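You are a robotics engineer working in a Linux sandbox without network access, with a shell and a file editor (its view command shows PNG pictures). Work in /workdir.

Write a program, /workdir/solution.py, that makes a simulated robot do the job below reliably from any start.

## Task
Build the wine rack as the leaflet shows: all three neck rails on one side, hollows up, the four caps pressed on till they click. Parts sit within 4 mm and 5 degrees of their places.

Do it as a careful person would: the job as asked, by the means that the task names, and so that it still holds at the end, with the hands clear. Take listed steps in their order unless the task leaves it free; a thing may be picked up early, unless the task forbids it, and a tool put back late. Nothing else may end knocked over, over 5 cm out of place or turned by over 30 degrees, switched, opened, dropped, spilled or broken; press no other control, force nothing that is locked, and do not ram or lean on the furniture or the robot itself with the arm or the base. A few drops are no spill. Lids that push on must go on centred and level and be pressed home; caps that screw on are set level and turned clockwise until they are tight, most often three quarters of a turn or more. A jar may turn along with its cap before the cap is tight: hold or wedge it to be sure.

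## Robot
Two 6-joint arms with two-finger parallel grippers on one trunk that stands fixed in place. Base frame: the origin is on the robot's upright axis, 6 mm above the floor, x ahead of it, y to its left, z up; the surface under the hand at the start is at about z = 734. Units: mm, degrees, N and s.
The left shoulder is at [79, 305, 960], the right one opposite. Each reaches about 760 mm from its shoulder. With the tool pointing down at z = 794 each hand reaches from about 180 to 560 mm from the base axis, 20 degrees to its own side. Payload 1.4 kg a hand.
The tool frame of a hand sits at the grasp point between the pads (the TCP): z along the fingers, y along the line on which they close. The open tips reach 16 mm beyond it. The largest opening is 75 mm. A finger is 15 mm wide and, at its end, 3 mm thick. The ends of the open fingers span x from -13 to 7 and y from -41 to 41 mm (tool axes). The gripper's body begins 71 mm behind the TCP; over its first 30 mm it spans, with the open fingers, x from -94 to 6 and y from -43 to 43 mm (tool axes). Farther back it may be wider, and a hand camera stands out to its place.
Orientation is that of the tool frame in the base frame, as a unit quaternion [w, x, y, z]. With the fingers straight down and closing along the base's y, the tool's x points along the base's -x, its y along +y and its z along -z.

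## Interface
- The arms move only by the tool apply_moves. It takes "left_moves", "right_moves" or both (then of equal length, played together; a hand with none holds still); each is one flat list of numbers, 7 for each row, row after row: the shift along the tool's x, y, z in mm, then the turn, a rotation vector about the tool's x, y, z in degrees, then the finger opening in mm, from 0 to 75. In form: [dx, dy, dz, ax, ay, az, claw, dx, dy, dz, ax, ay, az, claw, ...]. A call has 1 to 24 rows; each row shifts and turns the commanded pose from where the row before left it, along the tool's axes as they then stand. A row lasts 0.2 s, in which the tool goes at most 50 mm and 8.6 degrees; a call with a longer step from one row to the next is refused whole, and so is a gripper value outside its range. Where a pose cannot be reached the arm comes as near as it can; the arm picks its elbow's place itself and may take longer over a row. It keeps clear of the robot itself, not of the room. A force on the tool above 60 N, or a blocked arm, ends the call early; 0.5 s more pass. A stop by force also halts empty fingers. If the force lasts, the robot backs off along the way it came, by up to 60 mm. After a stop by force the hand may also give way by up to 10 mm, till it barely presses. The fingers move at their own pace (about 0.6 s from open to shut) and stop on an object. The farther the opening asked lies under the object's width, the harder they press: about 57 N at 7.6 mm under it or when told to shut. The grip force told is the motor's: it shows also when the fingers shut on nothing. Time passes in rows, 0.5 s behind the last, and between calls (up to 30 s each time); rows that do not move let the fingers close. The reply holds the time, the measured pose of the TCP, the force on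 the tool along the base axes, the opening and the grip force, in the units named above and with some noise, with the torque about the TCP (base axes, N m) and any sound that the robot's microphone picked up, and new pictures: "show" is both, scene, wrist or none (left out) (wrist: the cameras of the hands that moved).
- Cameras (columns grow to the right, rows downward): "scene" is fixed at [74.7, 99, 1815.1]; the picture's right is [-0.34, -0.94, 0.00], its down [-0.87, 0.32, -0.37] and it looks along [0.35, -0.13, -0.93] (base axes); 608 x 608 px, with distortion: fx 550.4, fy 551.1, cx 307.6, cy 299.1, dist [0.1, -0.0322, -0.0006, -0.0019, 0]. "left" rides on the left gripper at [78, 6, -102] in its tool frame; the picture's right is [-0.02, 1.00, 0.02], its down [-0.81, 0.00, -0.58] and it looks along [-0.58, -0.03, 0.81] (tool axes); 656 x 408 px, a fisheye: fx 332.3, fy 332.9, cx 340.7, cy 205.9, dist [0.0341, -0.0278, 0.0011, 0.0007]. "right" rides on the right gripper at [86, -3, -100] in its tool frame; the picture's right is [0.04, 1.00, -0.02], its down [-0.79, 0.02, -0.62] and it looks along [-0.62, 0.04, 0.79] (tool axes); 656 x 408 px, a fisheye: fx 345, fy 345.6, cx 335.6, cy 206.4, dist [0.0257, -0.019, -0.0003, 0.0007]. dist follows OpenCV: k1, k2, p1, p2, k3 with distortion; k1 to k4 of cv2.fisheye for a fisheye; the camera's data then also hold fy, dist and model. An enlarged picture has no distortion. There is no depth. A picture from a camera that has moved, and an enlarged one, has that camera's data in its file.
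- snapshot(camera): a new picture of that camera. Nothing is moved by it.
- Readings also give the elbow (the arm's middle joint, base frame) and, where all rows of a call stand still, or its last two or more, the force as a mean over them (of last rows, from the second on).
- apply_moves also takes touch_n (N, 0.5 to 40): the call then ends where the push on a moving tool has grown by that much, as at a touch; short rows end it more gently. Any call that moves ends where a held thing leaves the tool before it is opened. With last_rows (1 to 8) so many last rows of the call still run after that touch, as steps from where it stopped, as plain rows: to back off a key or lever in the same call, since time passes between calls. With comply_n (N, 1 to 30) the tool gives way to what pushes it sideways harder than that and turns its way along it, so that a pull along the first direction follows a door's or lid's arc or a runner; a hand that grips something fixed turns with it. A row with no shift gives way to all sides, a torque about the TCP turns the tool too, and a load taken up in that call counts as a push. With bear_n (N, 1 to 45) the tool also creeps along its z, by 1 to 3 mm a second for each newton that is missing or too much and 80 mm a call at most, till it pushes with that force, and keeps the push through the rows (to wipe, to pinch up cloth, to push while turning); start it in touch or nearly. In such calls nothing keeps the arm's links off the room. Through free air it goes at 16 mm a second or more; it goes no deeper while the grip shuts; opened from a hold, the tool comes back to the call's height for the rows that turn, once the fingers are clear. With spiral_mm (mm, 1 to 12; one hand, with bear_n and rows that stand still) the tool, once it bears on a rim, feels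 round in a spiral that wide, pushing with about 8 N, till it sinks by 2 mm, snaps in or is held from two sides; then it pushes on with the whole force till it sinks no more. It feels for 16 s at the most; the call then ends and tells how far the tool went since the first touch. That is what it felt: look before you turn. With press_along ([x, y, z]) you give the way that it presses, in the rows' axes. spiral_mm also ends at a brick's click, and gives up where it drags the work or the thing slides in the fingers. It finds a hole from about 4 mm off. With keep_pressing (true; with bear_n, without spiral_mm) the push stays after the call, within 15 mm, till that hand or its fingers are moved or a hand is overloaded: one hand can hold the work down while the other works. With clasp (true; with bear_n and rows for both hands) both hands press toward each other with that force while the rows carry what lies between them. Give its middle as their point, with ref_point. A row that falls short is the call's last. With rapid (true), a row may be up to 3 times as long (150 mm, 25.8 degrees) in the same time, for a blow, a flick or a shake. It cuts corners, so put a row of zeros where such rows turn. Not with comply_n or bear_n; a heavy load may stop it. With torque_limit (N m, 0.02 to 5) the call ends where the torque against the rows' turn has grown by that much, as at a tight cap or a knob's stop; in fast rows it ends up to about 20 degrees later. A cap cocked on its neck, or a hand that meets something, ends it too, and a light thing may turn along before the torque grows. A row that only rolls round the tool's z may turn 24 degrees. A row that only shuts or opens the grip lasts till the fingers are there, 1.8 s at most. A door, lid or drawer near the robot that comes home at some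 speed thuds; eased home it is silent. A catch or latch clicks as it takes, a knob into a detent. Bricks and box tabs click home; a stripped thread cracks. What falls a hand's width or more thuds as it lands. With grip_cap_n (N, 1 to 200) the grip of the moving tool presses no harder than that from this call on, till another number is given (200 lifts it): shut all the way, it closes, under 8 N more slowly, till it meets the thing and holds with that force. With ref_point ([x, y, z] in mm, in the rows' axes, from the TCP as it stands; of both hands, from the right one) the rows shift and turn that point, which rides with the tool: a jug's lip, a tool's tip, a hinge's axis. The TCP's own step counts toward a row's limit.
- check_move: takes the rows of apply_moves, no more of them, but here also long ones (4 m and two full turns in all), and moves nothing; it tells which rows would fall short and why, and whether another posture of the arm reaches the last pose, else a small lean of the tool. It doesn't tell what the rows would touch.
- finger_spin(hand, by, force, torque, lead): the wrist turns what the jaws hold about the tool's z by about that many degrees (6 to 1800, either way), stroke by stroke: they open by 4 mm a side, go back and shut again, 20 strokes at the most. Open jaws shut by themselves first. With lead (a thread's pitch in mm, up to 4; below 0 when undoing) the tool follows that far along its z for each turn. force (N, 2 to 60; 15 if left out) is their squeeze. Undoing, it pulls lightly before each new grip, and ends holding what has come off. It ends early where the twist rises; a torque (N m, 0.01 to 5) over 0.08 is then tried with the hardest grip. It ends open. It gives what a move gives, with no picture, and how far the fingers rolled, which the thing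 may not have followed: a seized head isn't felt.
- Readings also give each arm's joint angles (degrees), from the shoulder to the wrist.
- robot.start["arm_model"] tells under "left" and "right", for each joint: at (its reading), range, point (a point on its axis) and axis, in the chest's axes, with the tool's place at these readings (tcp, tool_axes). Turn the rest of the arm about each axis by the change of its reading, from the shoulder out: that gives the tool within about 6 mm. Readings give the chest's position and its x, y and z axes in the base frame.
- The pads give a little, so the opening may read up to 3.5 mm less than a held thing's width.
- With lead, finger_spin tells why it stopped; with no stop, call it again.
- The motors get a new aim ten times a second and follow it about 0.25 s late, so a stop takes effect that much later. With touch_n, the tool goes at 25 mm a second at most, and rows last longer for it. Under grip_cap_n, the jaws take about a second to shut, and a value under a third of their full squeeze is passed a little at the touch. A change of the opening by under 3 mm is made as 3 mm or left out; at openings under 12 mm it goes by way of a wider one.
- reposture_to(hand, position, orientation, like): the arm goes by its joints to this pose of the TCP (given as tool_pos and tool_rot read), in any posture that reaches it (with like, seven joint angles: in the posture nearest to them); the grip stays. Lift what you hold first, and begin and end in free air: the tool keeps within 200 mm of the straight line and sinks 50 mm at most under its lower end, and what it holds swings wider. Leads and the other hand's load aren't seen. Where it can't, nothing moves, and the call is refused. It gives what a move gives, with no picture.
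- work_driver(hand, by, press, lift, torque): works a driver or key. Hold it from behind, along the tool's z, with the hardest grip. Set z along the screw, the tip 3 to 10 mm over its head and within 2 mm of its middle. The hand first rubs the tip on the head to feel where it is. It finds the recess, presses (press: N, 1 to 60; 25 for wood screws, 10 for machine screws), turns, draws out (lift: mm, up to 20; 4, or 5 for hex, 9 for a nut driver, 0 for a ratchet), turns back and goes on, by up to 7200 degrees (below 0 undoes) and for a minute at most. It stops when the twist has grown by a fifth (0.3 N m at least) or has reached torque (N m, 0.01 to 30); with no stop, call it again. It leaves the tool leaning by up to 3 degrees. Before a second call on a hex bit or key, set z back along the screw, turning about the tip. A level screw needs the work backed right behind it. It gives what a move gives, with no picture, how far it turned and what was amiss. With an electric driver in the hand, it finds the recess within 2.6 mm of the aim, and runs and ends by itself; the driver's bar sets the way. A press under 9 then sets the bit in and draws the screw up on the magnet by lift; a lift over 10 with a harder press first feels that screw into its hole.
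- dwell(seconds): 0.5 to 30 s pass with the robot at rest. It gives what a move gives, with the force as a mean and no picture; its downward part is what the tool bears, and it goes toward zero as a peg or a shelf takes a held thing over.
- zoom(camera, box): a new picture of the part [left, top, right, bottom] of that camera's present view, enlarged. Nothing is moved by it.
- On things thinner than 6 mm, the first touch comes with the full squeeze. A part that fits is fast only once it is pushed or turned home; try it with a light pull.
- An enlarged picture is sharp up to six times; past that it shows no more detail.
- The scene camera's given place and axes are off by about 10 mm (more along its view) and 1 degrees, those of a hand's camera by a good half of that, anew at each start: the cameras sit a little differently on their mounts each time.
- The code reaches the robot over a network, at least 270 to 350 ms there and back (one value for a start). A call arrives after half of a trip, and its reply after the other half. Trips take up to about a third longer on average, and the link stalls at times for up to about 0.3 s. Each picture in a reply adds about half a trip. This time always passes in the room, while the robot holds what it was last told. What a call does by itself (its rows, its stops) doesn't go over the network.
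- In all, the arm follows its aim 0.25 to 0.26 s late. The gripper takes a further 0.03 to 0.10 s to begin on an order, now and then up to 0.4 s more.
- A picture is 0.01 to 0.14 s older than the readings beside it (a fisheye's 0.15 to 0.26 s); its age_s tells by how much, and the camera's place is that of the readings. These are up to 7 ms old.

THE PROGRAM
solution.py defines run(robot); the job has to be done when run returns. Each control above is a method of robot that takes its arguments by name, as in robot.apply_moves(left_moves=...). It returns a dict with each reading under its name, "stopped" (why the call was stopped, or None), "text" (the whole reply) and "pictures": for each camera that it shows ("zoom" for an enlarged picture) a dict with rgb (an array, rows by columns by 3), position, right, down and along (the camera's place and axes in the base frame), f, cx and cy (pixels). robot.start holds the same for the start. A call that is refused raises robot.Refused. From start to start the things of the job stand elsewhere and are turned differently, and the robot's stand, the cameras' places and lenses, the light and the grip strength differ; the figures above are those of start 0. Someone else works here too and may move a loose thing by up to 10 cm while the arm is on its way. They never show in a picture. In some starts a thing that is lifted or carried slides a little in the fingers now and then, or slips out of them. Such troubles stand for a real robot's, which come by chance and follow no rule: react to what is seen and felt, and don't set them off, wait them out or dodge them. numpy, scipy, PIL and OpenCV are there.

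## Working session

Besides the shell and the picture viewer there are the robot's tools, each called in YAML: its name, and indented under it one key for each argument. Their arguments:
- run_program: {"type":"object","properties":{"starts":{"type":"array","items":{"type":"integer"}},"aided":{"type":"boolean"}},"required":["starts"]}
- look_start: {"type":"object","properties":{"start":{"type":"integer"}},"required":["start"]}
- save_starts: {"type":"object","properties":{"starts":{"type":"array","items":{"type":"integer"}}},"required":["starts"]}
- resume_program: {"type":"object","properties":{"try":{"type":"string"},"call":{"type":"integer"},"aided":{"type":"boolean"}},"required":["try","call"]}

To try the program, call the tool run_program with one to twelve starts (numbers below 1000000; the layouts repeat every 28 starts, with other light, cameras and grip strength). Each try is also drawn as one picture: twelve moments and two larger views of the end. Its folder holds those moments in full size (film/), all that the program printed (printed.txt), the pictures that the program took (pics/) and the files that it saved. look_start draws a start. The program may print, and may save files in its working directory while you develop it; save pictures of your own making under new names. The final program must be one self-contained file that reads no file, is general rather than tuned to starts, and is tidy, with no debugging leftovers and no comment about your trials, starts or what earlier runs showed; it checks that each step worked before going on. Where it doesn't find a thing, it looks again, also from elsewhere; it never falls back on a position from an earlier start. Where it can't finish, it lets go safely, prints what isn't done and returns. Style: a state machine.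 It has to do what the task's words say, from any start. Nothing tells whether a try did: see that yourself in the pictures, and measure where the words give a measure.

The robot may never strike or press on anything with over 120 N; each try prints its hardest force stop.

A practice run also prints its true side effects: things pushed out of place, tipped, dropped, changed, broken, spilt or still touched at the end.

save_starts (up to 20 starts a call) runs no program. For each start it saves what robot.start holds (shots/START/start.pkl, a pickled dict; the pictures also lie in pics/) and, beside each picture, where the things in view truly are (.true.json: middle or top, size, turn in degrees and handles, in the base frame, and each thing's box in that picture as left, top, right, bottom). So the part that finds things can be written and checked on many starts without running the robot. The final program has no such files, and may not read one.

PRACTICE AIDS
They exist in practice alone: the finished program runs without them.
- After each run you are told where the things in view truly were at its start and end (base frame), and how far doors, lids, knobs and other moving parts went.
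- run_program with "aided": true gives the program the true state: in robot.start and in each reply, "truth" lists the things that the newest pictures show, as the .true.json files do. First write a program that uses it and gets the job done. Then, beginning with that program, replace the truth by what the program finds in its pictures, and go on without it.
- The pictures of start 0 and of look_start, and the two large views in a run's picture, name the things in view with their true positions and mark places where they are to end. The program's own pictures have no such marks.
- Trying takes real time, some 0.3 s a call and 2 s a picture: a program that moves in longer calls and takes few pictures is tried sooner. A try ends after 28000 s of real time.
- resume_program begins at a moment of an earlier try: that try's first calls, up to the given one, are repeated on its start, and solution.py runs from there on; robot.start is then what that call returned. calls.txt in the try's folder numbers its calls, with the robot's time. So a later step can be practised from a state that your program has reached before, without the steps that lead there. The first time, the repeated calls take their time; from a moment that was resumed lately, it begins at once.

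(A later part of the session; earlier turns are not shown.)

```bash
cd /workdir; cat src/30_view.py src/40_world.py
```

```text
# ---------------------------------------------------------------- pictures

def read_pose(reply, side):
    T = shift(*reply[side + '_tool_pos'])
    T[:3, :3] = Rotation.from_quat(np.roll(reply[side + '_tool_rot'], -1)).as_matrix()
    return T


class View:
    """A picture of a hand camera, with the hand's readings at that time."""

    def __init__(self, side, picture, reply):
        self.side, self.rgb = side, picture['rgb']
        self.reading, self.gap = read_pose(reply, side), reply[side + '_finger_gap']
        self.focal = np.array([picture['f'], picture.get('fy', picture['f'])])
        self.centre = np.array([picture['cx'], picture['cy']])
        self.size = np.array(self.rgb.shape[1::-1])
        self.fisheye = np.r_[picture['dist'][::-1], 1] if picture.get('model') == 'fisheye' else None
        self.pose = shift(*picture['position'])
        self.pose[:3, :3] = Rotation.from_matrix(
            np.c_[picture['right'], picture['down'], picture['along']]).as_matrix()
        self.open = np.ones(self.rgb.shape[:2], bool)
        self.bare = None

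    def pixels(self, points):
        """Where points of the camera's frame show in the picture."""
        if self.fisheye is None:
            return points[..., :2] / np.maximum(points[..., 2:], 1) * self.focal + self.centre
        r = norm(points[..., :2]) + 1e-9
        angle = np.minimum(np.arctan2(r, points[..., 2]), 1.5)
        stretch = angle * np.polyval(self.fisheye, angle ** 2) / r
        return points[..., :2] * stretch[..., None] * self.focal + self.centre

    def project(self, points):
        return self.pixels(carry(inv(self.pose), points))

    def lookup(self, image, uv, *layer):
        """Values of a map over the picture at the pixels uv; zero outside."""
        inside = ((uv >= 0) & (uv <= self.size - 1)).all(-1)
        i = np.clip(uv + .5, 0, self.size - 1).astype(int)
        return image[(*layer, i[..., 1], i[..., 0])] * inside

    def mask_hand(self, mount):
        """Closes the pixels that show the hand itself or lie outside the lens."""
        closed = np.zeros(self.open.shape, np.uint8)
        half = max(45, self.gap / 2 + 27)
        pieces = [np.transpose(grid((6, -90), (-half, half), (-62, -95)))]
        for sign in (-1, 1):
            corners = finger_corners(sign, self.gap)
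            pieces += [corners[i:i + 2].reshape(-1, 3) for i in range(len(FINGER) - 1)]
        for corners in pieces:
            points = np.linspace(corners[:, None], corners[None], 5).reshape(-1, 3)
            uv = np.clip(self.pixels(carry(inv(mount), points)), -2e4, 2e4)
            cv2.fillConvexPoly(closed, cv2.convexHull(uv.round().astype(np.int32)), 1)
        if self.fisheye is not None:
            regions, _ = ndimage.label(self.rgb.max(2) < 6)
            closed[np.isin(regions, regions[[0, 0, -1, -1], [0, -1, 0, -1]]) & (regions > 0)] = 1
        self.open = cv2.distanceTransform(1 - closed, cv2.DIST_L2, 3) > self.focal[0] / 85
        self.open[:3] = self.open[-3:] = self.open[:, :3] = self.open[:, -3:] = False

    def colour(self):
        """Brightness and two colour differences, weighted for finding edges."""
        r, g, b = np.moveaxis(self.rgb.astype(np.float32), 2, 0)
        return np.dstack([.35 * r + .5 * g + .15 * b, 1.5 * (r - g), .7 * (g - b)])

    def redness(self):
        smooth = cv2.GaussianBlur(self.rgb.astype(np.float32), (0, 0), .8) + 6
        return np.log(smooth[..., 0] / smooth[..., 1])

    @cached_property
    def edge_maps(self):
        """How well each pixel lies on an edge of each of 8 directions: sharp, and smeared."""
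        smooth = cv2.GaussianBlur(self.colour(), (0, 0), .7)
        gx, gy = cv2.Sobel(smooth, -1, 1, 0) / 8, cv2.Sobel(smooth, -1, 0, 1) / 8
        xx, xy, yy = (gx * gx).sum(2), (gx * gy).sum(2), (gy * gy).sum(2)
        sharp, smeared, width = [], [], max(2, self.focal[0] / 250)
        for c, s in turn('z', np.arange(8) * 22.5)[:, :2, 0].astype(np.float32):
            along = np.abs(c * c * xx + 2 * c * s * xy + s * s * yy)
            edge = np.maximum(np.sqrt(np.abs(xx + yy - along)) - 1.5 * np.sqrt(along), 0) ** 2
            edge = (255 * edge / (edge + 16)).astype(np.uint8) * self.open
            sharp.append(edge)
            smeared.append(cv2.GaussianBlur(cv2.dilate(cv2.blur(edge, (2, 2)), np.ones((5, 5))), (0, 0), width))
        return np.array(sharp), np.array(smeared)

    def edge_support(self, uv, direction, smeared=False):
        layer = np.round(np.arctan2(direction[..., 1], direction[..., 0]) * 8 / np.pi).astype(int) % 8
        return self.lookup(self.edge_maps[smeared], uv, layer) / 255

    def edges_across(self, uv, direction, reach, keep=5):
        """The clearest edges on a line across each outline piece: offsets, and trust from 0 to 1."""
        normal = direction[:, ::-1] * (-1, 1)
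        steps = np.arange(-reach - 2, reach + 2.1, .5)
        line = uv[:, None] + steps[:, None] * normal[:, None]
        spacing, colour = max(1, self.focal[0] / 500), self.colour()
        profile = np.mean([cv2.remap(colour, (line + k * spacing * direction[:, None]).astype(np.float32), None,
                                     cv2.INTER_CUBIC, borderMode=cv2.BORDER_REPLICATE) for k in range(-2, 3)], 0)
        slope = 2 * norm(ndimage.gaussian_filter1d(profile, 1.4, axis=1, order=1))
        before, here, after = slope[:, 3:-5], slope[:, 4:-4], slope[:, 5:-3]
        peak = (here > before) & (here >= after) & (here > 1.5)
        offset = steps[4:-4] + peak * .25 * (before - after) / np.minimum(before - 2 * here + after, -1e-6)
        best = np.argsort(-(peak * here), axis=1)[:, :keep]
        trust = peak * here ** 2 / (here ** 2 + 20)
        return np.take_along_axis(offset, best, 1), np.take_along_axis(trust, best, 1)


def visible_pieces(edges, eyes, focal):
    """Which edge pieces show from each eye (in the shape's frame), and which of them bound it."""
    a, b = (eyes @ edges[:, k].T - (edges[:, 0] * edges[:, k]).sum(1) for k in (2, 3))
    bounding = a * b < 0
    return bounding | (np.minimum(a, b) * focal > 2.5 * (eyes ** 2).sum(-1)[..., None]), bounding


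def hidden_by(solids, eye, points):
    """Which points lie behind the solids, all in the solids' frame."""
    rays, reach = unit(eye - points) + 1e-9, norm(eye - points)
    return np.any([solid.hides(points, rays, reach) for solid in solids], 0)
# ---------------------------------------------------------------- the estimate of the world

TABLE_HEIGHT = 735.
SCALE, TABLE = 0, 1

# What is unknown about each arm, with its spread before any picture is taken.
ARM_UNKNOWNS = {
    'offset': [1.8, 1.2, 2, 2.8, 2.5, 2],       # of each joint's reading
    'sag': [.1, .3, .6, .8],                    # of joints 2 to 5, degrees for each N m
    'play': [.11],                              # of joint 1, which no weight holds to one side
    'foot': [2, 2, 2, .5, .8, 0],
    'tool': [.7, .7, 1, .3, .3, 0],
    'mount': [5, 5, 8, .6, .6, .6],             # of the camera
    'drift': [.4, .4, .4, .08, .08, .08],       # whatever else changes with the posture
}
FADING = {'play': 40, 'drift': 200}             # mm of travel after which these are new
ON_TABLE = np.array([1, 1, 0, 0, 0, .5])    # how a thing can shift on the table
IN_FINGERS = np.array([1, .1, 1, .2, 1.5, .2])      # and how between the pads


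@dataclass(eq=False)
class Part:
    kind: str
    states: slice
    holder: object = 'table'    # 'table', the side of a hand, or the base
    anchor: np.ndarray = None   # the pose in the holder's frame, which the states correct
    troubles: int = 0


@dataclass
class Outline:
    """The edge pieces that a picture should show, one row for each."""
    owner: np.ndarray       # index of the part; the fingers come last
    uv: np.ndarray
    direction: np.ndarray
    length: np.ndarray      # pixels
    zoom: np.ndarray        # pixels for each mm
    bounding: np.ndarray
    jacobian: np.ndarray    # of uv by the states

    @property
    def normal(self):
        return self.direction[:, ::-1] * (-1, 1)

    @property
    def across(self):
        """How far each state moves each piece across itself."""
        return np.einsum('ni,nij->nj', self.normal, self.jacobian)


class World:
    """Kalman filter over the kit's scale, the table's height, the arms' errors and the parts' poses."""

    def __init__(self, readings):
        self.x, self.cov = np.zeros(0), np.zeros((0, 0))
        self.extend([.05, 12])
        self.arm = {side: {name: self.extend(spread) for name, spread in ARM_UNKNOWNS.items()} for side in SIDES}
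        self.readings, self.mounts, self.table_redness, self.parts = dict(readings), {}, {}, []
        self.random = np.random.default_rng(0)

    def extend(self, spread):
        n = len(self.x)
        self.x, self.cov = np.r_[self.x, np.zeros(len(spread))], np.pad(self.cov, (0, len(spread)))
        self.cov[n:, n:] = np.diag(np.square(spread))
        return slice(n, len(self.x))

    @property
    def scale(self):
        return 1 + self.x[SCALE]

    @property
    def table(self):
        return TABLE_HEIGHT + self.x[TABLE]

    def moved(self, side, reading):
        """Takes a hand's new reading; errors that belong to the old posture fade."""
        step = untwist(inv(self.readings[side]) @ reading)
        self.readings[side] = reading
        for name, travel in FADING.items():
            states, keep = self.arm[side][name], np.exp(-(norm(step[:3]) + 3 * norm(step[3:])) / travel)
            self.x[states] *= keep
            self.cov[states] *= keep
            self.cov[:, states] *= keep
            self.cov[states, states] += np.diag(np.square(ARM_UNKNOWNS[name])) * (1 - keep ** 2)

    def joint_errors(self, side, q):
        arm, errors = self.arm[side], np.zeros_like(q)
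        errors[..., :1], errors[..., 1:5] = self.x[arm['play']], self.x[arm['sag']] * weight_torques(side, q)
        return errors + self.x[arm['offset']]

    def arm_ends(self, side):
        """The errors of an arm's foot and of its tool, as poses."""
        arm, foot = self.arm[side], shift(*FOOT[side])
        return foot @ twist(self.x[arm['foot']]) @ inv(foot), twist(self.x[arm['tool']] + self.x[arm['drift']])

    def links(self, side, q):
        """Where the joints and the tool truly are when the joints read q."""
        foot, tool = self.arm_ends(side)
        links = [foot @ T for T in links_at(side, q + self.joint_errors(side, q))]
        return links[:6] + [links[6] @ tool]

    def joints(self, side, poses):
        """What the joints read when the tool is truly at these poses."""
        foot, tool = self.arm_ends(side)
        q = joints_for(side, inv(foot) @ poses @ inv(tool))
        return q - self.joint_errors(side, q - self.joint_errors(side, q))

    def hand_frame(self, side, reading):
        """The true pose of a tool that reads so, and its screw for each state."""
        arm, q, J = self.arm[side], joints_for(side, reading), np.zeros((6, len(self.x)))
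        links = self.links(side, q)
        points, axes = joint_axes(links)
        screws = np.c_[np.cross(points, axes), axes].T * RAD
        J[:, arm['offset']], J[:, arm['play']] = screws, screws[:, :1]
        J[:, arm['sag']] = screws[:, 1:5] * weight_torques(side, q)
        J[:, arm['foot']] = adjoint(shift(*FOOT[side]))
        J[:, arm['tool']] = J[:, arm['drift']] = adjoint(links[6])
        return links[6], J

    def hand(self, side):
        return self.hand_frame(side, self.readings[side])[0]

    def mount(self, side):
        return self.mounts[side] @ twist(self.x[self.arm[side]['mount']])

    def part_frame(self, part):
        """The pose of a part, and its screw for each state."""
        anchor = part.anchor
        if part.holder == 'table':
            T, J = shift(z=self.table), np.zeros((6, len(self.x)))
            J[2, TABLE] = 1
        elif part.holder in SIDES:
            T, J = self.hand_frame(part.holder, self.readings[part.holder])
        else:
            T, J = self.part_frame(part.holder)
            J[:3, SCALE] += T[:3, :3] @ anchor[:3, 3]
            anchor = scaled(anchor, self.scale)
        T = T @ anchor @ twist(self.x[part.states])
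        J[:, part.states] = adjoint(T)
        return T, J

    def pose(self, part):
        return self.part_frame(part)[0]

    def add(self, kind, pose, spread):
        part = Part(kind, self.extend([0] * 6))
        self.parts.append(part)
        self.lay(part, pose, spread)
        return part

    def lay(self, part, pose, spread):
        self.attach(part, 'table', shift(z=-self.table) @ pose)
        self.loosen(part, spread)

    def attach(self, part, holder, anchor):
        part.holder, part.anchor = holder, anchor
        self.x[part.states] = self.cov[part.states] = self.cov[:, part.states] = 0

    def loosen(self, part, spread, frame=None):
        """The part may have moved by this spread: along the base's axes, or in the given frame."""
        pose = self.pose(part)
        A = inv(adjoint(pose)) @ adjoint(shift(*pose[:3, 3]) if frame is None else frame) * spread
        self.cov[part.states, part.states] += A @ A.T

    def fuse(self, part, twin):
        """Takes two estimates of one part to be the same."""
        for noise in (25, .01):
            (A, by_part), (B, by_twin) = self.part_frame(part), self.part_frame(twin)
            J = inv(adjoint(A)) @ (by_part - by_twin)
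            gain = self.cov @ J.T @ inv(J @ self.cov @ J.T + noise * np.eye(6))
            self.x += gain @ untwist(inv(A) @ B @ turn('z', 180 * (A[:3, 0] @ B[:3, 0] < 0)))
            self.cov -= gain @ J @ self.cov

    def grip(self, part):
        """The pose of the tool that holds a part, in the part's frame."""
        return inv(part.anchor @ twist(self.x[part.states]))

    def resting(self, but=None):
        """The kind and the pose of each part that is not in a hand."""
        return [(part.kind, self.pose(part)) for part in self.parts if part is not but and part.holder not in SIDES]

    def distance(self, points, things, limit=80.):
        """How far the points are from the nearest of these things, up to a limit."""
        flat = points.reshape(-1, 3)
        distance, (x, y, z) = np.full(len(flat), limit), flat.T.copy()
        for kind, pose in things:
            box = carry(pose, SHAPES[kind].box * self.scale)
            low, high = box.min(0) - limit, box.max(0) + limit
            near = np.flatnonzero((x > low[0]) & (x < high[0]) & (y > low[1]) & (y < high[1]) & (z < high[2]))
            local = carry(inv(pose), flat[near]) / self.scale
            for solid in SHAPES[kind].solids:
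                distance[near] = np.minimum(distance[near], solid.distance(local) * self.scale)
        return distance.reshape(points.shape[:-1])

    def hidden(self, eye, points):
        hidden = hidden_by([SHELF], eye - SHELF_PLACE, points - SHELF_PLACE)
        for part in self.parts:
            into = inv(self.pose(part))
            hidden |= hidden_by(SHAPES[part.kind].solids, carry(into, eye) / self.scale, carry(into, points) / self.scale)
        return hidden

    def outline(self, view):
        """Puts the view at its estimated pose and lists the edges that it should show.

        While no part is known these are the fingers' edges, which tell where the camera sits.
        """
        hand, by_hand = self.hand_frame(view.side, view.reading)
        view.pose = hand @ self.mount(view.side)
        eye, by_camera = view.pose[:3, 3], by_hand.copy()
        by_camera[:, self.arm[view.side]['mount']] = adjoint(view.pose)
        bodies = [(SHAPES[part.kind].edges, self.scale, *self.part_frame(part)) for part in self.parts]
        if not bodies:
            bodies.append((finger_edges(view.gap), 1, hand, by_hand))
        rows = []
        for index, (edges, scale, T, _) in enumerate(bodies):
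            shown, bounding = visible_pieces(edges, carry(inv(T), eye) / scale, view.focal[0])
            arm, piece = np.moveaxis(edges[shown, :2] @ T[:3, :3].T, 1, 0)
            rows.append(np.c_[np.full(len(arm), index), bounding[shown], T[:3, 3] + scale * arm, scale * piece,
                              arm * (index < len(self.parts))])
        rows = np.concatenate(rows)
        pale = np.array([part.kind != 'cap' for part in self.parts] + [False])[rows[:, 0].astype(int)]
        rows[pale, 4] = np.maximum(rows[pale, 4], self.table + 1)     # their feet are lost in their shadows
        keep = view.lookup(view.open, view.project(rows[:, 2:5]))
        keep[keep] = ~self.hidden(eye, rows[keep, 2:5])
        rows = rows[keep | (rows[:, 0] == len(self.parts))]
        owner, points = rows[:, 0].astype(int), rows[:, 2:5]
        uv = view.project(points)
        by_point = np.stack([view.project(points + .01 * axis) - uv for axis in (X, Y, Z)], -1) * 100
        piece = (by_point @ rows[:, 5:8, None])[..., 0]
        by_screw = np.concatenate([by_point, np.cross(points[:, None], by_point)], -1)
        jacobian = np.zeros((len(uv), 2, len(self.x)))
        for index, body in enumerate(bodies):
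            jacobian[owner == index] = by_screw[owner == index] @ (body[3] - by_camera)
        jacobian[..., SCALE] += (by_point @ rows[:, 8:11, None])[..., 0]
        return Outline(owner, uv, unit(piece), norm(piece), view.focal[0] / norm(points - eye), rows[:, 1] > 0, jacobian)

    def rough_fit(self, view, outline):
        """Searches the likely states for those that lay the outline on edges of the picture."""
        values, vectors = np.linalg.eigh(self.cov)
        root = vectors * np.sqrt(np.maximum(values, 0))
        weight = outline.length * (.3 + outline.bounding)
        weight /= np.sqrt(np.bincount(outline.owner, weight))[outline.owner]
        weight /= weight.sum()
        shares, sizes, modes = np.linalg.svd(outline.across @ root * np.sqrt(weight)[:, None], full_matrices=False)
        telling = shares ** 2 @ (sizes ** 2 / (sizes ** 2 + .3))
        pieces = self.random.choice(len(weight), 300, p=(weight + telling / telling.sum()) / 2)
        root = root @ modes[:12].T
        motions, best = np.concatenate(outline.jacobian[pieces] @ root), np.zeros_like(root[:1])
        for width in (1.3, .7, .4, .25, .15, .08):
            tries = np.r_[best, self.random.normal(self.random.choice(best, 800), width)]
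            uv = outline.uv[pieces] + (tries @ motions.T).reshape(len(tries), -1, 2)
            score = view.edge_support(uv, outline.direction[pieces], True).mean(1) - .002 * (tries ** 2).sum(1)
            best = tries[np.argsort(-score)[:20]]
        self.x = self.x + root @ best[0]

    def prepare(self, view):
        """Tells a view where it was taken, and which pixels show the hand and the bare table."""
        view.pose = self.hand_frame(view.side, view.reading)[0] @ self.mount(view.side)
        view.mask_hand(self.mount(view.side))
        view.bare = ndimage.binary_erosion(view.redness() < self.table_redness[view.side])

    def observe(self, view, doubt=0):
        """Fits the states to a picture, with so many times more drift than usual. Gives its agreement."""
        self.moved(view.side, view.reading)
        drift = self.arm[view.side]['drift']
        self.cov[drift, drift] += np.diag(np.square(ARM_UNKNOWNS['drift'])) * doubt ** 2
        prior, information, blur = self.x.copy(), np.zeros_like(self.cov), None
        for final in (2, .8, .6, .6):
            outline = self.outline(view)
            if len(outline.uv) < 4:
                break
            if blur is None:
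                spread = np.sqrt(((outline.jacobian[::3] @ self.cov) * outline.jacobian[::3]).sum((1, 2)))
                blur = np.clip(np.percentile(spread, 98) * .7, 1, view.focal[0] / 100)
                if blur > view.focal[0] / 140:
                    self.rough_fit(view, outline)
                    outline = self.outline(view)
            information = self.settle(view, outline, prior, blur, min(blur, final))
            blur = min(blur, final)
        self.cov = np.linalg.solve(np.eye(len(prior)) + self.cov @ information, self.cov)
        self.cov = (self.cov + self.cov.T) / 2
        return self.agreement(view)

    def track(self, view, parts):
        """Observes a view, letting these parts have shifted ever farther till they fit. Gives their shares."""
        self.moved(view.side, view.reading)
        prior, fits, unsure = (self.x, self.cov), [], parts
        for doubt, times in enumerate((.7, 4, 12, 12)):
            self.x, self.cov = (values.copy() for values in prior)
            for part in parts:
                spread, frame = (IN_FINGERS, self.hand(part.holder)) if part.holder in SIDES else (ON_TABLE, None)
                if not isinstance(part.holder, Part):
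                    self.loosen(part, spread * (times if part in unsure else .7), frame)
            agreement = self.observe(view, min(doubt, 2))
            shares = np.array([agreement[part][1] for part in parts])
            fits.append((shares.sum() - .05 * doubt, self.x, self.cov, shares))
            if min(shares) > .75:
                break
            if not doubt:
                unsure = list(itertools.compress(parts, shares <= .75))
        _, self.x, self.cov, shares = max(fits, key=lambda fit: fit[0])
        return shares

    def settle(self, view, outline, prior, first_blur, last_blur):
        """Draws the outline onto the edges near it, ever more choosily. Gives the information gained."""
        offset, trust = view.edges_across(outline.uv, outline.direction, round(2.5 * first_blur + 1))
        J = outline.across
        used = np.flatnonzero(J.any(0))
        J, start, link = J[:, used], self.x[used], self.cov[:, used]
        worth = np.minimum(outline.length, 12) * (.5 + .5 * outline.bounding) / 5
        worth /= np.sqrt(1 + np.bincount(outline.owner, worth) / 100)[outline.owner]
        for blur in np.geomspace(first_blur, last_blur, 6):
            near = trust * np.exp(-.5 * ((offset - (J @ (self.x[used] - start))[:, None]) / blur) ** 2)
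            total = near.sum(1) + 1e-9
            weight = worth * total / (total + .25) * min(1, 1.5 / blur) ** 2
            H = J.T @ (J * weight[:, None])
            pull = J.T @ (weight * (near * offset).sum(1) / total) + H @ (start - prior[used])
            self.x = prior + link @ np.linalg.solve(np.eye(len(used)) + H @ link[used], pull)
        information = np.zeros_like(self.cov)
        information[np.ix_(used, used)] = H
        return information

    def agreement(self, view):
        """For each part, with all that it carries: the pixels of outline that should show, and the share that does.

        The share is that along the part's worst axis, as the sides of a bar say nothing about its ends.
        """
        outline = self.outline(view)
        if not len(outline.uv):
            return {part: (0, 0) for part in self.parts}
        offset, trust = view.edges_across(outline.uv, outline.direction, 3)
        found = ((np.abs(offset).T < np.maximum(1.3, .5 * outline.zoom)) & (trust.T > .1 + .1 * outline.bounding)).any(0)
        weight, agreement = outline.length * (.5 + .5 * outline.bounding), {}
        for part in self.parts:
            motions = unit(np.swapaxes(outline.jacobian[..., part.states][..., :3], 1, 2))
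            facing = weight[:, None] * (motions * outline.normal[:, None]).sum(2) ** 2
            agreement[part] = facing.sum(0).max(), ((found @ facing + 8) / (facing.sum(0) + 10)).min()
        return agreement
```

```bash
cd /workdir; cat src/60_plan.py
```

```text
# ---------------------------------------------------------------- planning

HOVER = 11.     # between a held part and what it is about to meet
DETOUR = 16.    # the cost of putting a part down and taking it anew
NEVER = 1e3     # the cost of what can't be done

# How each kind is held: the height of the pinch on the part, the part's width there,
# how far from the fingertips the pinch lies, and the height at which the pinched sides end.
HOLDS = {**dict.fromkeys(RAILS, (20, 22, 13, 34)), **dict.fromkeys(UPRIGHTS, (92, 12, 13, 126)),
         'side tie': (7, 22, 6, 12), 'cap': (9, 26, 7, 19), 'base': (48, 12, 13, 74)}
BY_PEG = {**dict.fromkeys(UPRIGHTS, 145), 'base': 55}   # kinds held by a peg, and the headroom that they need
PARKED = {'left': tool_pose(178, 399, 1000, 40), 'right': tool_pose(110, -445, 1000, -70)}


def opening_for(kind, scale):
    return HOLDS[kind][1] * scale + 16


def lean_of(grip):
    return np.degrees(np.abs(np.arcsin(grip[..., 2, 1])))


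def backed_off(tools, distance, upward):
    """Tool poses this far up, or back along the fingers; leaning fingers go back more steeply."""
    return shift(z=distance) @ tools if upward else tools @ shift(0, distance * tools[..., 2, 1] / 2, -distance)


def grips_for(kind, scale, awkward=False):
    """Poses of the tool in a part's frame, and what each costs. Awkward ones serve only to fetch it."""
    height, width, depth, top = HOLDS[kind] * np.array([scale, scale, 1, scale])
    tilts, leans, places = np.arange(-35, 41, 5), [0], [0, -45, 45] if kind in BARS else [0]
    if kind in BY_PEG:
        tilts = np.arange(-35, 61, 5)
    elif awkward:
        tilts, leans = np.arange(-45, 51, 5), np.arange(-40, 41, 4 if kind == 'cap' else 8)
        places = [0] if kind == 'cap' else (SHAPES[kind].size[0] / 2 - 35) * np.array([0, -1, 1])
    tilt, lean, along = grid(tilts, leans, places)
    height = height - 7 * (kind in RAILS) * (np.abs(along) == 45)     # under a hollow
    grips = (shift(along * scale, 0, height) @ turn('x', lean) @ tool_pose(0, 0, 0, 0, tilt)
             @ shift(.36 * depth - .5, 0, depth - FINGER[0, 0]))
    tip = carry(grips, finger_corners(1, 0)[0, :2])[..., 2].min(1)
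    slope = np.tan(np.radians(np.abs(lean)))
    lift = np.maximum(0, np.maximum(2.5, 1 + (width / 2 + 5) * slope) - tip)
    grips = shift(0, -lift * np.sign(lean) * slope, lift) @ grips
    cost = ((tilt - 10) / 30) ** 2 + np.abs(lean) / 2 + np.abs(along) / 20
    pinches = tip + lift + width / 2 * slope < top - 3
    return grips[pinches], cost[pinches]


def squared(kind, grip):
    """The grip as it becomes when the closing pads have pushed the part square between them."""
    across = unit(grip[:3, 1] * (kind not in BARS, 1, 0))
    grip = grip.copy()
    grip[:3, :3] = Rotation.align_vectors(across, grip[:3, 1])[0].as_matrix() @ grip[:3, :3]
    return shift(*-(grip[:3, 3] @ across) * across) @ grip


def turns_of(kind):
    """The turns about its upright axis that leave a part, or a peg of the base, the same to the fingers."""
    return turn('z', np.arange(0, 360, 180 if kind in BARS else 20))


def hand_balls(gap, mount):
    """Balls that fill the fingers, the gripper and the camera: x, y, z and radius in the tool frame."""
    balls = [(x, y, -86, 17) for x in (-78, -55, -32, -10) for y in (-28, 0, 28)]
    balls += [(-44, 0, z, 33) for z in (-115, -140, -166)]
    balls += [(*carry(mount, (0, 0, -10)), 21), (45, 0, -125, 16), (10, 0, -125, 16)]
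    for z in (14.5, 9, 2, -6, -15, -26, -39, -56):
        front, rear, thick = (np.interp(-z, -FINGER[:, 0], FINGER[:, k]) for k in (1, 2, 3))
        balls += [(x, sign * (gap + thick) / 2, z, thick / 2)
                  for x in np.linspace(front - thick / 3, rear + thick / 2, 3 + (z < -10)) for sign in (-1, 1)]
    return np.array(balls)


def part_balls(kind, scale):
    """Balls that fill a part, in its own frame."""
    size = SHAPES[kind].size * scale
    radius = min(size) / 2
    x, y, z = grid(*(np.linspace(radius, length - radius, round(length / 20)) - length / 2 for length in size))
    return np.c_[x, y, z + size[2] / 2, np.full(len(x), max(radius, 11))]


@dataclass
class Errand:
    """One hand takes a part to its seat, or to a spot on the table on the way there."""
    cost: float
    side: str
    part: Part
    grip: np.ndarray    # the tool in the part's frame
    turn: np.ndarray    # the part in the frame of the seat or the spot
    seat: Seat
    spot: np.ndarray = None

    def __lt__(self, other):
        return self.cost < other.cost


@dataclass
class Slide:
    """Both hands slide the base through the poses of a sweep, once the blockers are out of its way."""
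    sweep: np.ndarray
    blockers: list
    grips: dict


class Planner:
    """Finds grips, spots and ways that the arms can reach without touching anything."""

    def __init__(self, world, room, steps):
        self.world, self.room, self.steps = world, room, steps
        self.seats, self.slide = sum(steps, []), None

    def body(self, side, q, gap):
        """The middles and radii of balls that fill an arm at the postures q: as it truly is, and as it reads."""
        balls = {6: hand_balls(gap, self.world.mount(side)), **ARM_BALLS}
        points = [np.concatenate([carry(links[k], np.array(own)[:, :3]) for k, own in balls.items()], 1)
                  for links in (self.world.links(side, q), links_at(side, q))]
        return np.array(points), np.concatenate(list(balls.values()))[:, 3]

    @staticmethod
    def apart(one, other):
        """The gap between two arms' bodies, judged by their large balls and their fingertips."""
        (a, r), (b, s) = ((points[..., (radii > 15) | (radii < 2), :], radii[(radii > 15) | (radii < 2)])
                          for points, radii in (one, other))
        squares = (a ** 2).sum(3)[..., None] + (b ** 2).sum(3)[..., None, :] - 2 * a @ np.swapaxes(b, 2, 3)
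        return (np.sqrt(squares) - r[:, None] - s).min((0, 2, 3))

    def clearance(self, side, postures, gap, things, held=None, readings=PARKED):
        """For each posture: the least room round the arm. Fingertips may come close to the table."""
        world, room, other = self.world, self.room, OTHER[side]
        other = self.body(other, joints_for(other, readings[other])[None], 40)
        load = part_balls(held.kind, world.scale) if held else np.zeros((0, 4))
        hold = inv(world.grip(held)) if held else np.eye(4)

        def from_trunk(points, radii):
            pedestals = np.min([pedestal.distance(points) for pedestal in PEDESTALS], 0) + NEVER * (radii > 40)
            return np.minimum(SHELF.distance(points - SHELF_PLACE), pedestals)

        def least_room(q):
            (points, as_read), radii = body = self.body(side, q, gap)
            allowed = np.minimum((from_trunk(as_read, radii) - radii).min(1) - 10, self.apart(body, other) - 22)
            points = np.concatenate([points, carry(world.links(side, q)[6] @ hold, load[:, :3])], 1)
            radii, height = np.r_[radii, load[:, 3]], points[..., 2] - world.table
            distance = np.min([world.distance(points, things), from_trunk(points, radii), on_map(room.wall, points),
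                               height + 12 * (radii < 4), np.maximum(on_map(room.holder, points), height - 35),
                               on_map(room.tall, points) + np.minimum(.2 * height, 25)], 0)
            return np.minimum((distance - radii).min(1), allowed)

        return in_batches(least_room, postures, 400)

    def strain(self, side, tools, lift):
        """The joints at each tool pose and on the way up or back from it, and the cost of nearing their limits."""
        q = self.world.joints(side, backed_off(tools[..., None, :, :], np.array([0, .3, 1]) * (lift or 50), lift))
        room = joint_room(q).min(-1)
        cost = (np.maximum(0, 14 - room) / 8) ** 2 + (q[..., 0, 4] / 40) ** 2 + (q[..., 0, 5] / 120) ** 2
        return q, np.where(room > 2, cost, NEVER)

    def access(self, side, kind, poses, grips, things, lift=None):
        """For each pose of a part and each grip: the cost of getting there, and the part's best turn."""
        turns = turns_of(kind)
        q, cost = self.strain(side, poses[:, None, None] @ turns @ grips[:, None], lift or BY_PEG.get(kind))
        reached = cost < NEVER
        room = self.clearance(side, q[reached].reshape(-1, 6), opening_for(kind, self.world.scale), things)
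        room = room.reshape(-1, 3).min(1)
        cost[reached] += np.where(room > 2, (np.maximum(0, 14 - room) / 6) ** 2, NEVER)
        return cost.min(2), turns[cost.argmin(2)]

    def seat_pose(self, seat):
        """Where a seat is, or will be once the base has been slid."""
        base = self.slide.sweep[-1] if self.slide else self.world.pose(self.world.parts[0])
        return base @ scaled(seat.anchor, self.world.scale)

    def seat_lift(self, seat):
        return seat.depth * self.world.scale + HOVER

    def rack(self, seats):
        """The things that will fill these seats."""
        return [(seat.kind, self.seat_pose(seat)) for seat in seats]

    def open_seats(self):
        """The empty seats of the first step that isn't done."""
        return next(filter(None, ([seat for seat in step if not seat.part] for step in self.steps)), [])

    def surroundings(self, seat):
        """What will stand about when the step of this seat begins."""
        if seat in self.open_seats() and not self.slide:
            return self.world.resting()
        earlier = itertools.takewhile(lambda step: seat not in step, self.steps)
        return self.rack([Seat('base', np.eye(4), 0), *itertools.chain(*earlier)])

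    def placing(self, side, seat, grips, ghosts=()):
        poses, things = self.seat_pose(seat)[None], self.surroundings(seat) + list(ghosts)
        cost, turns = self.access(side, seat.kind, poses, grips, things, self.seat_lift(seat))
        return cost[0], turns[0]

    def picking(self, side, part, grips, things):
        """The cost of each grip on a part, stirred up by chance once the part has given trouble."""
        cost, turns = self.access(side, part.kind, self.world.pose(part)[None], grips, things)
        return cost[0] + self.world.random.uniform(0, 3 * part.troubles, len(grips)), turns[0]

    def direct(self, parts, seats):
        """For each of these like seats of one step, and each part: the best errand straight from one to the other."""
        grips, price = grips_for(seats[0].kind, self.world.scale)
        things, errands = self.surroundings(seats[0]) + self.rack(seats), {}
        for side in SIDES:
            places = {seat: self.placing(side, seat, grips) for seat in seats}
            for part in parts:
                pick, starts = self.picking(side, part, grips, things)
                for seat, (place, ends) in places.items():
                    cost = pick + place + price
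                    i = cost.argmin()
                    errands.setdefault((seat, part), []).append(
                        Errand(cost[i], side, part, starts[i] @ grips[i], ends[i] @ inv(starts[i]), seat))
        return [[min(errands[seat, part]) for part in parts] for seat in seats]

    def spots(self, part):
        """Poses on the table that are free for a part, with a cost for being cramped."""
        world = self.world
        things = world.resting(but=part) + self.rack(seat for seat in self.seats if not seat.part)
        things += [('base', pose) for pose in (self.slide.sweep if self.slide else ())]
        x, y, yaw = world.random.uniform((200, -480, 0), (600, 620, 180), (8000, 3)).T
        poses = shift(x, y, world.table) @ turn('z', yaw)
        points = carry(poses, part_balls(part.kind, world.scale)[:, :3])
        room = np.min([world.distance(points, things), on_map(self.room.rim, points) + 5]
                      + [on_map(values, points) - 10 for values in (self.room.holder, self.room.tall)], 0).min(1)
        some = np.flatnonzero(room > 26)[:120 if part.kind in ROUND else 500]
        return poses[some], np.maximum(0, 50 - room[some]) / 10

    def detour(self, part, seat):
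        """The best errand to a spot that brings a part nearer to going into its seat; None if there is none."""
        kind, world, errands = part.kind, self.world, []
        things, (spots, cramped) = world.resting(but=part), self.spots(part)
        grips, price = grips_for(kind, world.scale)
        later, now = {}, {}
        for side in SIDES:
            place = price + self.placing(side, seat, grips)[0]
            fit = np.argsort(place)[:3]
            later[side], now[side] = ((self.access(side, kind, spots, grips[fit], about)[0] + place[fit]).min(1) + cramped
                                      for about in (things + self.surroundings(seat), things))
        for side, other in itertools.permutations(SIDES) if len(spots) else ():
            onward = np.min([*later.values(), now[other] + DETOUR], 0)
            if part.holder == 'table':
                grips, price = grips_for(kind, world.scale, awkward=True)
                pick, starts = self.picking(side, part, grips, things)
                holds = [(pick[i] + price[i], starts[i] @ grips[i]) for i in np.argsort(pick + price)[:6] if pick[i] < NEVER]
            else:
                holds = [(0, world.grip(part))] * (part.holder == side)
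            for cost, grip in holds:
                put, ends = self.access(side, kind, spots, (grip if part.holder == side else squared(kind, grip))[None], things)
                i = (put[:, 0] + onward).argmin()
                errands.append(Errand(cost + put[i, 0] + onward[i], side, part, grip, ends[i, 0], seat, spots[i]))
        return min((errand for errand in errands if errand.cost < NEVER), default=None)

    def clear_away(self, part):
        return self.detour(part, next(seat for seat in self.seats if seat.kind == part.kind and not seat.part))

    def share_out(self):
        """Allots the loose parts to the empty seats, those near the rack to the early ones. Gives the direct errands."""
        world, errands = self.world, []
        for kind in SHAPES:
            parts = [part for part in world.parts[1:] if part.holder == 'table' and part.kind == kind]
            steps = filter(None, ([seat for seat in step if seat.kind == kind and not seat.part] for step in self.steps))
            table = [row for seats in steps for row in self.direct(parts, seats)]
            if parts and table:
                cost = [[min(errand.cost, DETOUR) + norm((world.pose(errand.part) - self.seat_pose(errand.seat))[:2, 3])
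                         / (100 + errand.seat.anchor[2, 3]) for errand in row] for row in table]
                errands += [table[i][j] for i, j in zip(*linear_sum_assignment(cost))]
        return errands

    def next_errand(self):
        """What to do next; None if nothing can be done. Detours come early, as the growing rack blocks them."""
        errands, seats = self.share_out(), self.open_seats()
        ready = [errand for errand in errands if errand.seat in seats and errand.cost <= DETOUR]
        for errand in errands:
            if errand.cost > DETOUR and not (ready and errand.seat in seats):
                detour = self.detour(errand.part, errand.seat)
                if detour and detour < errand:
                    return detour

        def hemmed_in(errand):
            grips, others = grips_for(errand.seat.kind, self.world.scale)[0], self.rack(set(seats) - {errand.seat})
            return self.placing(errand.side, errand.seat, grips, others)[0].min()

        possible = ready or [errand for errand in errands if errand.seat in seats and errand.cost < NEVER]
        return max(possible, key=hemmed_in, default=None)

    def stand_cost(self, bases):
        """How hard the top seats are to reach for each pose of the base, with a little for changing hands."""
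        cost, steps, scale = np.zeros(len(bases)), self.steps, self.world.scale
        for k, seat in ((k, seat) for k in (-2, -3, -1) for seat in steps[k]):
            grips, price = grips_for(seat.kind, self.world.scale)
            tools = (scaled(seat.anchor, scale) @ turns_of(seat.kind)[:, None] @ grips).reshape(-1, 4, 4)
            costs, below = [], [(lower.kind, scaled(lower.anchor, scale)) for lower in sum(steps[:k], [])]
            for side in SIDES:
                balls = hand_balls(40, self.world.mount(side))
                room = self.world.distance(carry(tools, balls[:, :3]), below)
                fit = np.flatnonzero((room - balls[:, 3]).min(1) > 5)
                fit = fit[np.resize(grips[:, 0, 2] > .15, len(tools))[fit] | (seat.kind in BARS)][::-2]
                extra = np.resize(price, len(tools))[fit] + ((side == 'left') != (seat.kind in RAILS))
                costs.append(in_batches(
                    lambda some: (self.strain(side, some[:, None] @ tools[fit], self.seat_lift(seat))[1] + extra).min(1),
                    bases[cost < NEVER], 100))
            cost[cost < NEVER] += np.min(costs, 0)
        return cost

    def plan_slide(self):
        """Settles where the base should stand to have all seats in reach, and how to get it there."""
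        world, room, start = self.world, self.room, self.world.pose(self.world.parts[0])
        plan = np.transpose(grid(np.linspace(-.5, .5, 7), np.linspace(-.5, .5, 5), [0])) * SHAPES['base'].size

        def sweeps_of(moves):
            x, y, yaw = np.moveaxis(np.linspace(0, moves, 7, axis=1), 2, 0)
            return shift(x, y) @ start @ turn('z', yaw)

        def effort(moves):
            points = carry(sweeps_of(moves)[:, 1:], plan * world.scale)
            free = np.minimum(on_map(room.holder, points), on_map(room.tall, points)).min(2) > np.linspace(6, 25, 6)
            overhang = np.maximum(0, -on_map(room.rim, points[:, -1]).min(1))
            possible = free.all(1) & (overhang < 35) & (points[:, -1, :, 0].min(1) > 195)
            return np.where(possible, 4 + overhang / 8 + norm(moves * (.01, .01, .04)), NEVER)

        moves = world.random.uniform((290, -100, -50), (470, 330, 50), (16000, 3)) - (*start[:2, 3], 0)
        cost = in_batches(effort, moves, 1000)
        moves[0] = cost[0] = 0
        sweeps, cost = sweeps_of(moves[cost < NEVER][:1500]), cost[cost < NEVER][:1500]
        met = np.array([SHAPES['base'].solids[0].distance(
            carry(inv(sweeps[:, 1:]) @ world.pose(part), part_balls(part.kind, world.scale)[:, :3]) / world.scale
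        ).min((1, 2)) < 21 for part in world.parts[1:]])
        met[:, 0] = False
        cost += 3 * met.sum(0) + self.stand_cost(sweeps[:, -1])
        for i in itertools.takewhile(lambda i: i > 0 and cost[i] < NEVER, np.argsort(cost)[:40]):
            blockers = list(itertools.compress(world.parts[1:], met[:, i]))
            things = [(part.kind, world.pose(part)) for part in world.parts[1:] if part not in blockers]
            self.slide = Slide(sweeps[i], blockers, self.two_hands(sweeps[i, ::2], things))
            if self.slide.grips and all(map(self.clear_away, blockers)):
                return
        self.slide = None

    def two_hands(self, sweep, things):
        """For each hand a grip on a peg of the base that serves all along the sweep; None if there is none."""
        grips, price = (values[7::2] for values in grips_for('base', self.world.scale))
        pegs = shift(*np.transpose(CORNERS) * self.world.scale)
        grips = (pegs[:, None, None] @ turns_of('base')[:, None] @ grips).reshape(-1, 4, 4)
        options = []
        for side in SIDES:
            q, cost = self.strain(side, sweep @ grips[:, None], BY_PEG['base'])
            cost = cost.max(1) + np.resize(price, len(cost))
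            for i, pose in enumerate(sweep):
                fit = np.flatnonzero(cost < NEVER)
                cost[fit] += NEVER * (self.clearance(side, q[fit, i, 0], 40, things + [('base', pose)]) < 10)
            options.append([(cost[i], grips[i], self.body(side, q[i, :, ::2].reshape(-1, 6), 40))
                            for i in np.flatnonzero(cost < NEVER)])
        for left, right in sorted(itertools.product(*options), key=lambda pair: pair[0][0] + pair[1][0])[:3000]:
            if self.apart(left[2], right[2]).min() > 30:
                return {'left': left[1], 'right': right[1]}
        return None

    def lookout(self, target):
        """A hand, and a roomy pose for it from which its camera sees this point."""
        world, options = self.world, []
        yaw, tilt, aside, distance = world.random.uniform((-180, -15, -80, 130), (180, 60, 80, 330), (600, 4)).T
        poses = tool_pose(*target, yaw, tilt) @ shift(0, aside, -distance)
        for side in SIDES:
            q = world.joints(side, poses)
            fit = np.flatnonzero(joint_room(q) > 8)
            for i, room in zip(fit, self.clearance(side, q[fit], 75, world.resting())):
                if room > 25:
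                    options.append((distance[i] + abs(tilt[i]) - 2 * min(room, 60) + world.random.uniform(0, 100), side, i))
        for _, side, i in sorted(options):
            if not world.hidden((poses[i] @ world.mount(side))[:3, 3], target[None])[0]:
                return side, poses[i]
        raise Trouble('there is no place to look from')

    def way(self, side, goal, gap, held=None):
        """Postures between which the joints can go straight, from here to a pose of the tool."""
        world, things = self.world, self.world.resting()
        ends = np.array([world.hand(side), goal])
        steps = shift(z=np.arange(0, 250, 30))[:, None]
        aside = shift(*world.random.uniform((-90, -90, 0), (90, 90, 70), (40, 3)).T)[:, None]
        raised = world.joints(side, np.r_[steps @ ends, ends @ inv(steps[1:4]), aside @ ends])
        if not np.isfinite(raised[0]).all():
            raise Trouble('a pose is out of reach')
        radius, z, tilt, share, roll = world.random.uniform((150, 830, 0, -.2, -.3), (500, 1150, 60, 1.2, 1.3), (150, 5)).T
        extra = joints_for(side, tool_pose(FOOT[side][0] + radius, FOOT[side][1], z, 0, tilt))
        extra[:, [0, 5]] = raised[0, 0, [0, 5]] + np.c_[share, roll] * (raised[0, 1] - raised[0, 0])[[0, 5]]
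        nodes = np.r_[raised.reshape(-1, 6)[2:], extra]
        nodes = np.r_[raised[0], nodes[joint_room(nodes) > 1]]
        tight = np.minimum(self.clearance(side, raised[0], gap, things, held, world.readings) - 1.5, 6)
        if tight[1] < -6:
            raise Trouble('there is no room for the arm')

        def free(q):
            away = np.maximum(0, norm((q[:, None] - raised[0]) * JOINT_TRAVEL) - 90)
            needed = np.minimum((tight + .15 * away).min(1), 20)
            return self.clearance(side, q, gap, things, held, world.readings) > needed

        nodes = nodes[free(nodes) | (np.arange(len(nodes)) < 2)]
        lengths = norm((nodes[:, None] - nodes) * JOINT_TRAVEL) + 30
        checked = set()
        for _ in range(2000):
            before = dijkstra(lengths, indices=1, return_predecessors=True)[1]
            if before[0] < 0:
                break
            path = [0]
            while path[-1] != 1:
                path.append(before[path[-1]])
            for i, j in set(zip(path, path[1:])) - checked:
                checked.add((i, j))
                if not free(np.linspace(nodes[i], nodes[j], int(lengths[i, j] / 12) + 1)[1:-1]).all():
                    lengths[i, j] = lengths[j, i] = np.inf
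            if np.isfinite(lengths[path[:-1], path[1:]]).all():
                return nodes[path]
        raise Trouble('there is no clear way for the arm')
```

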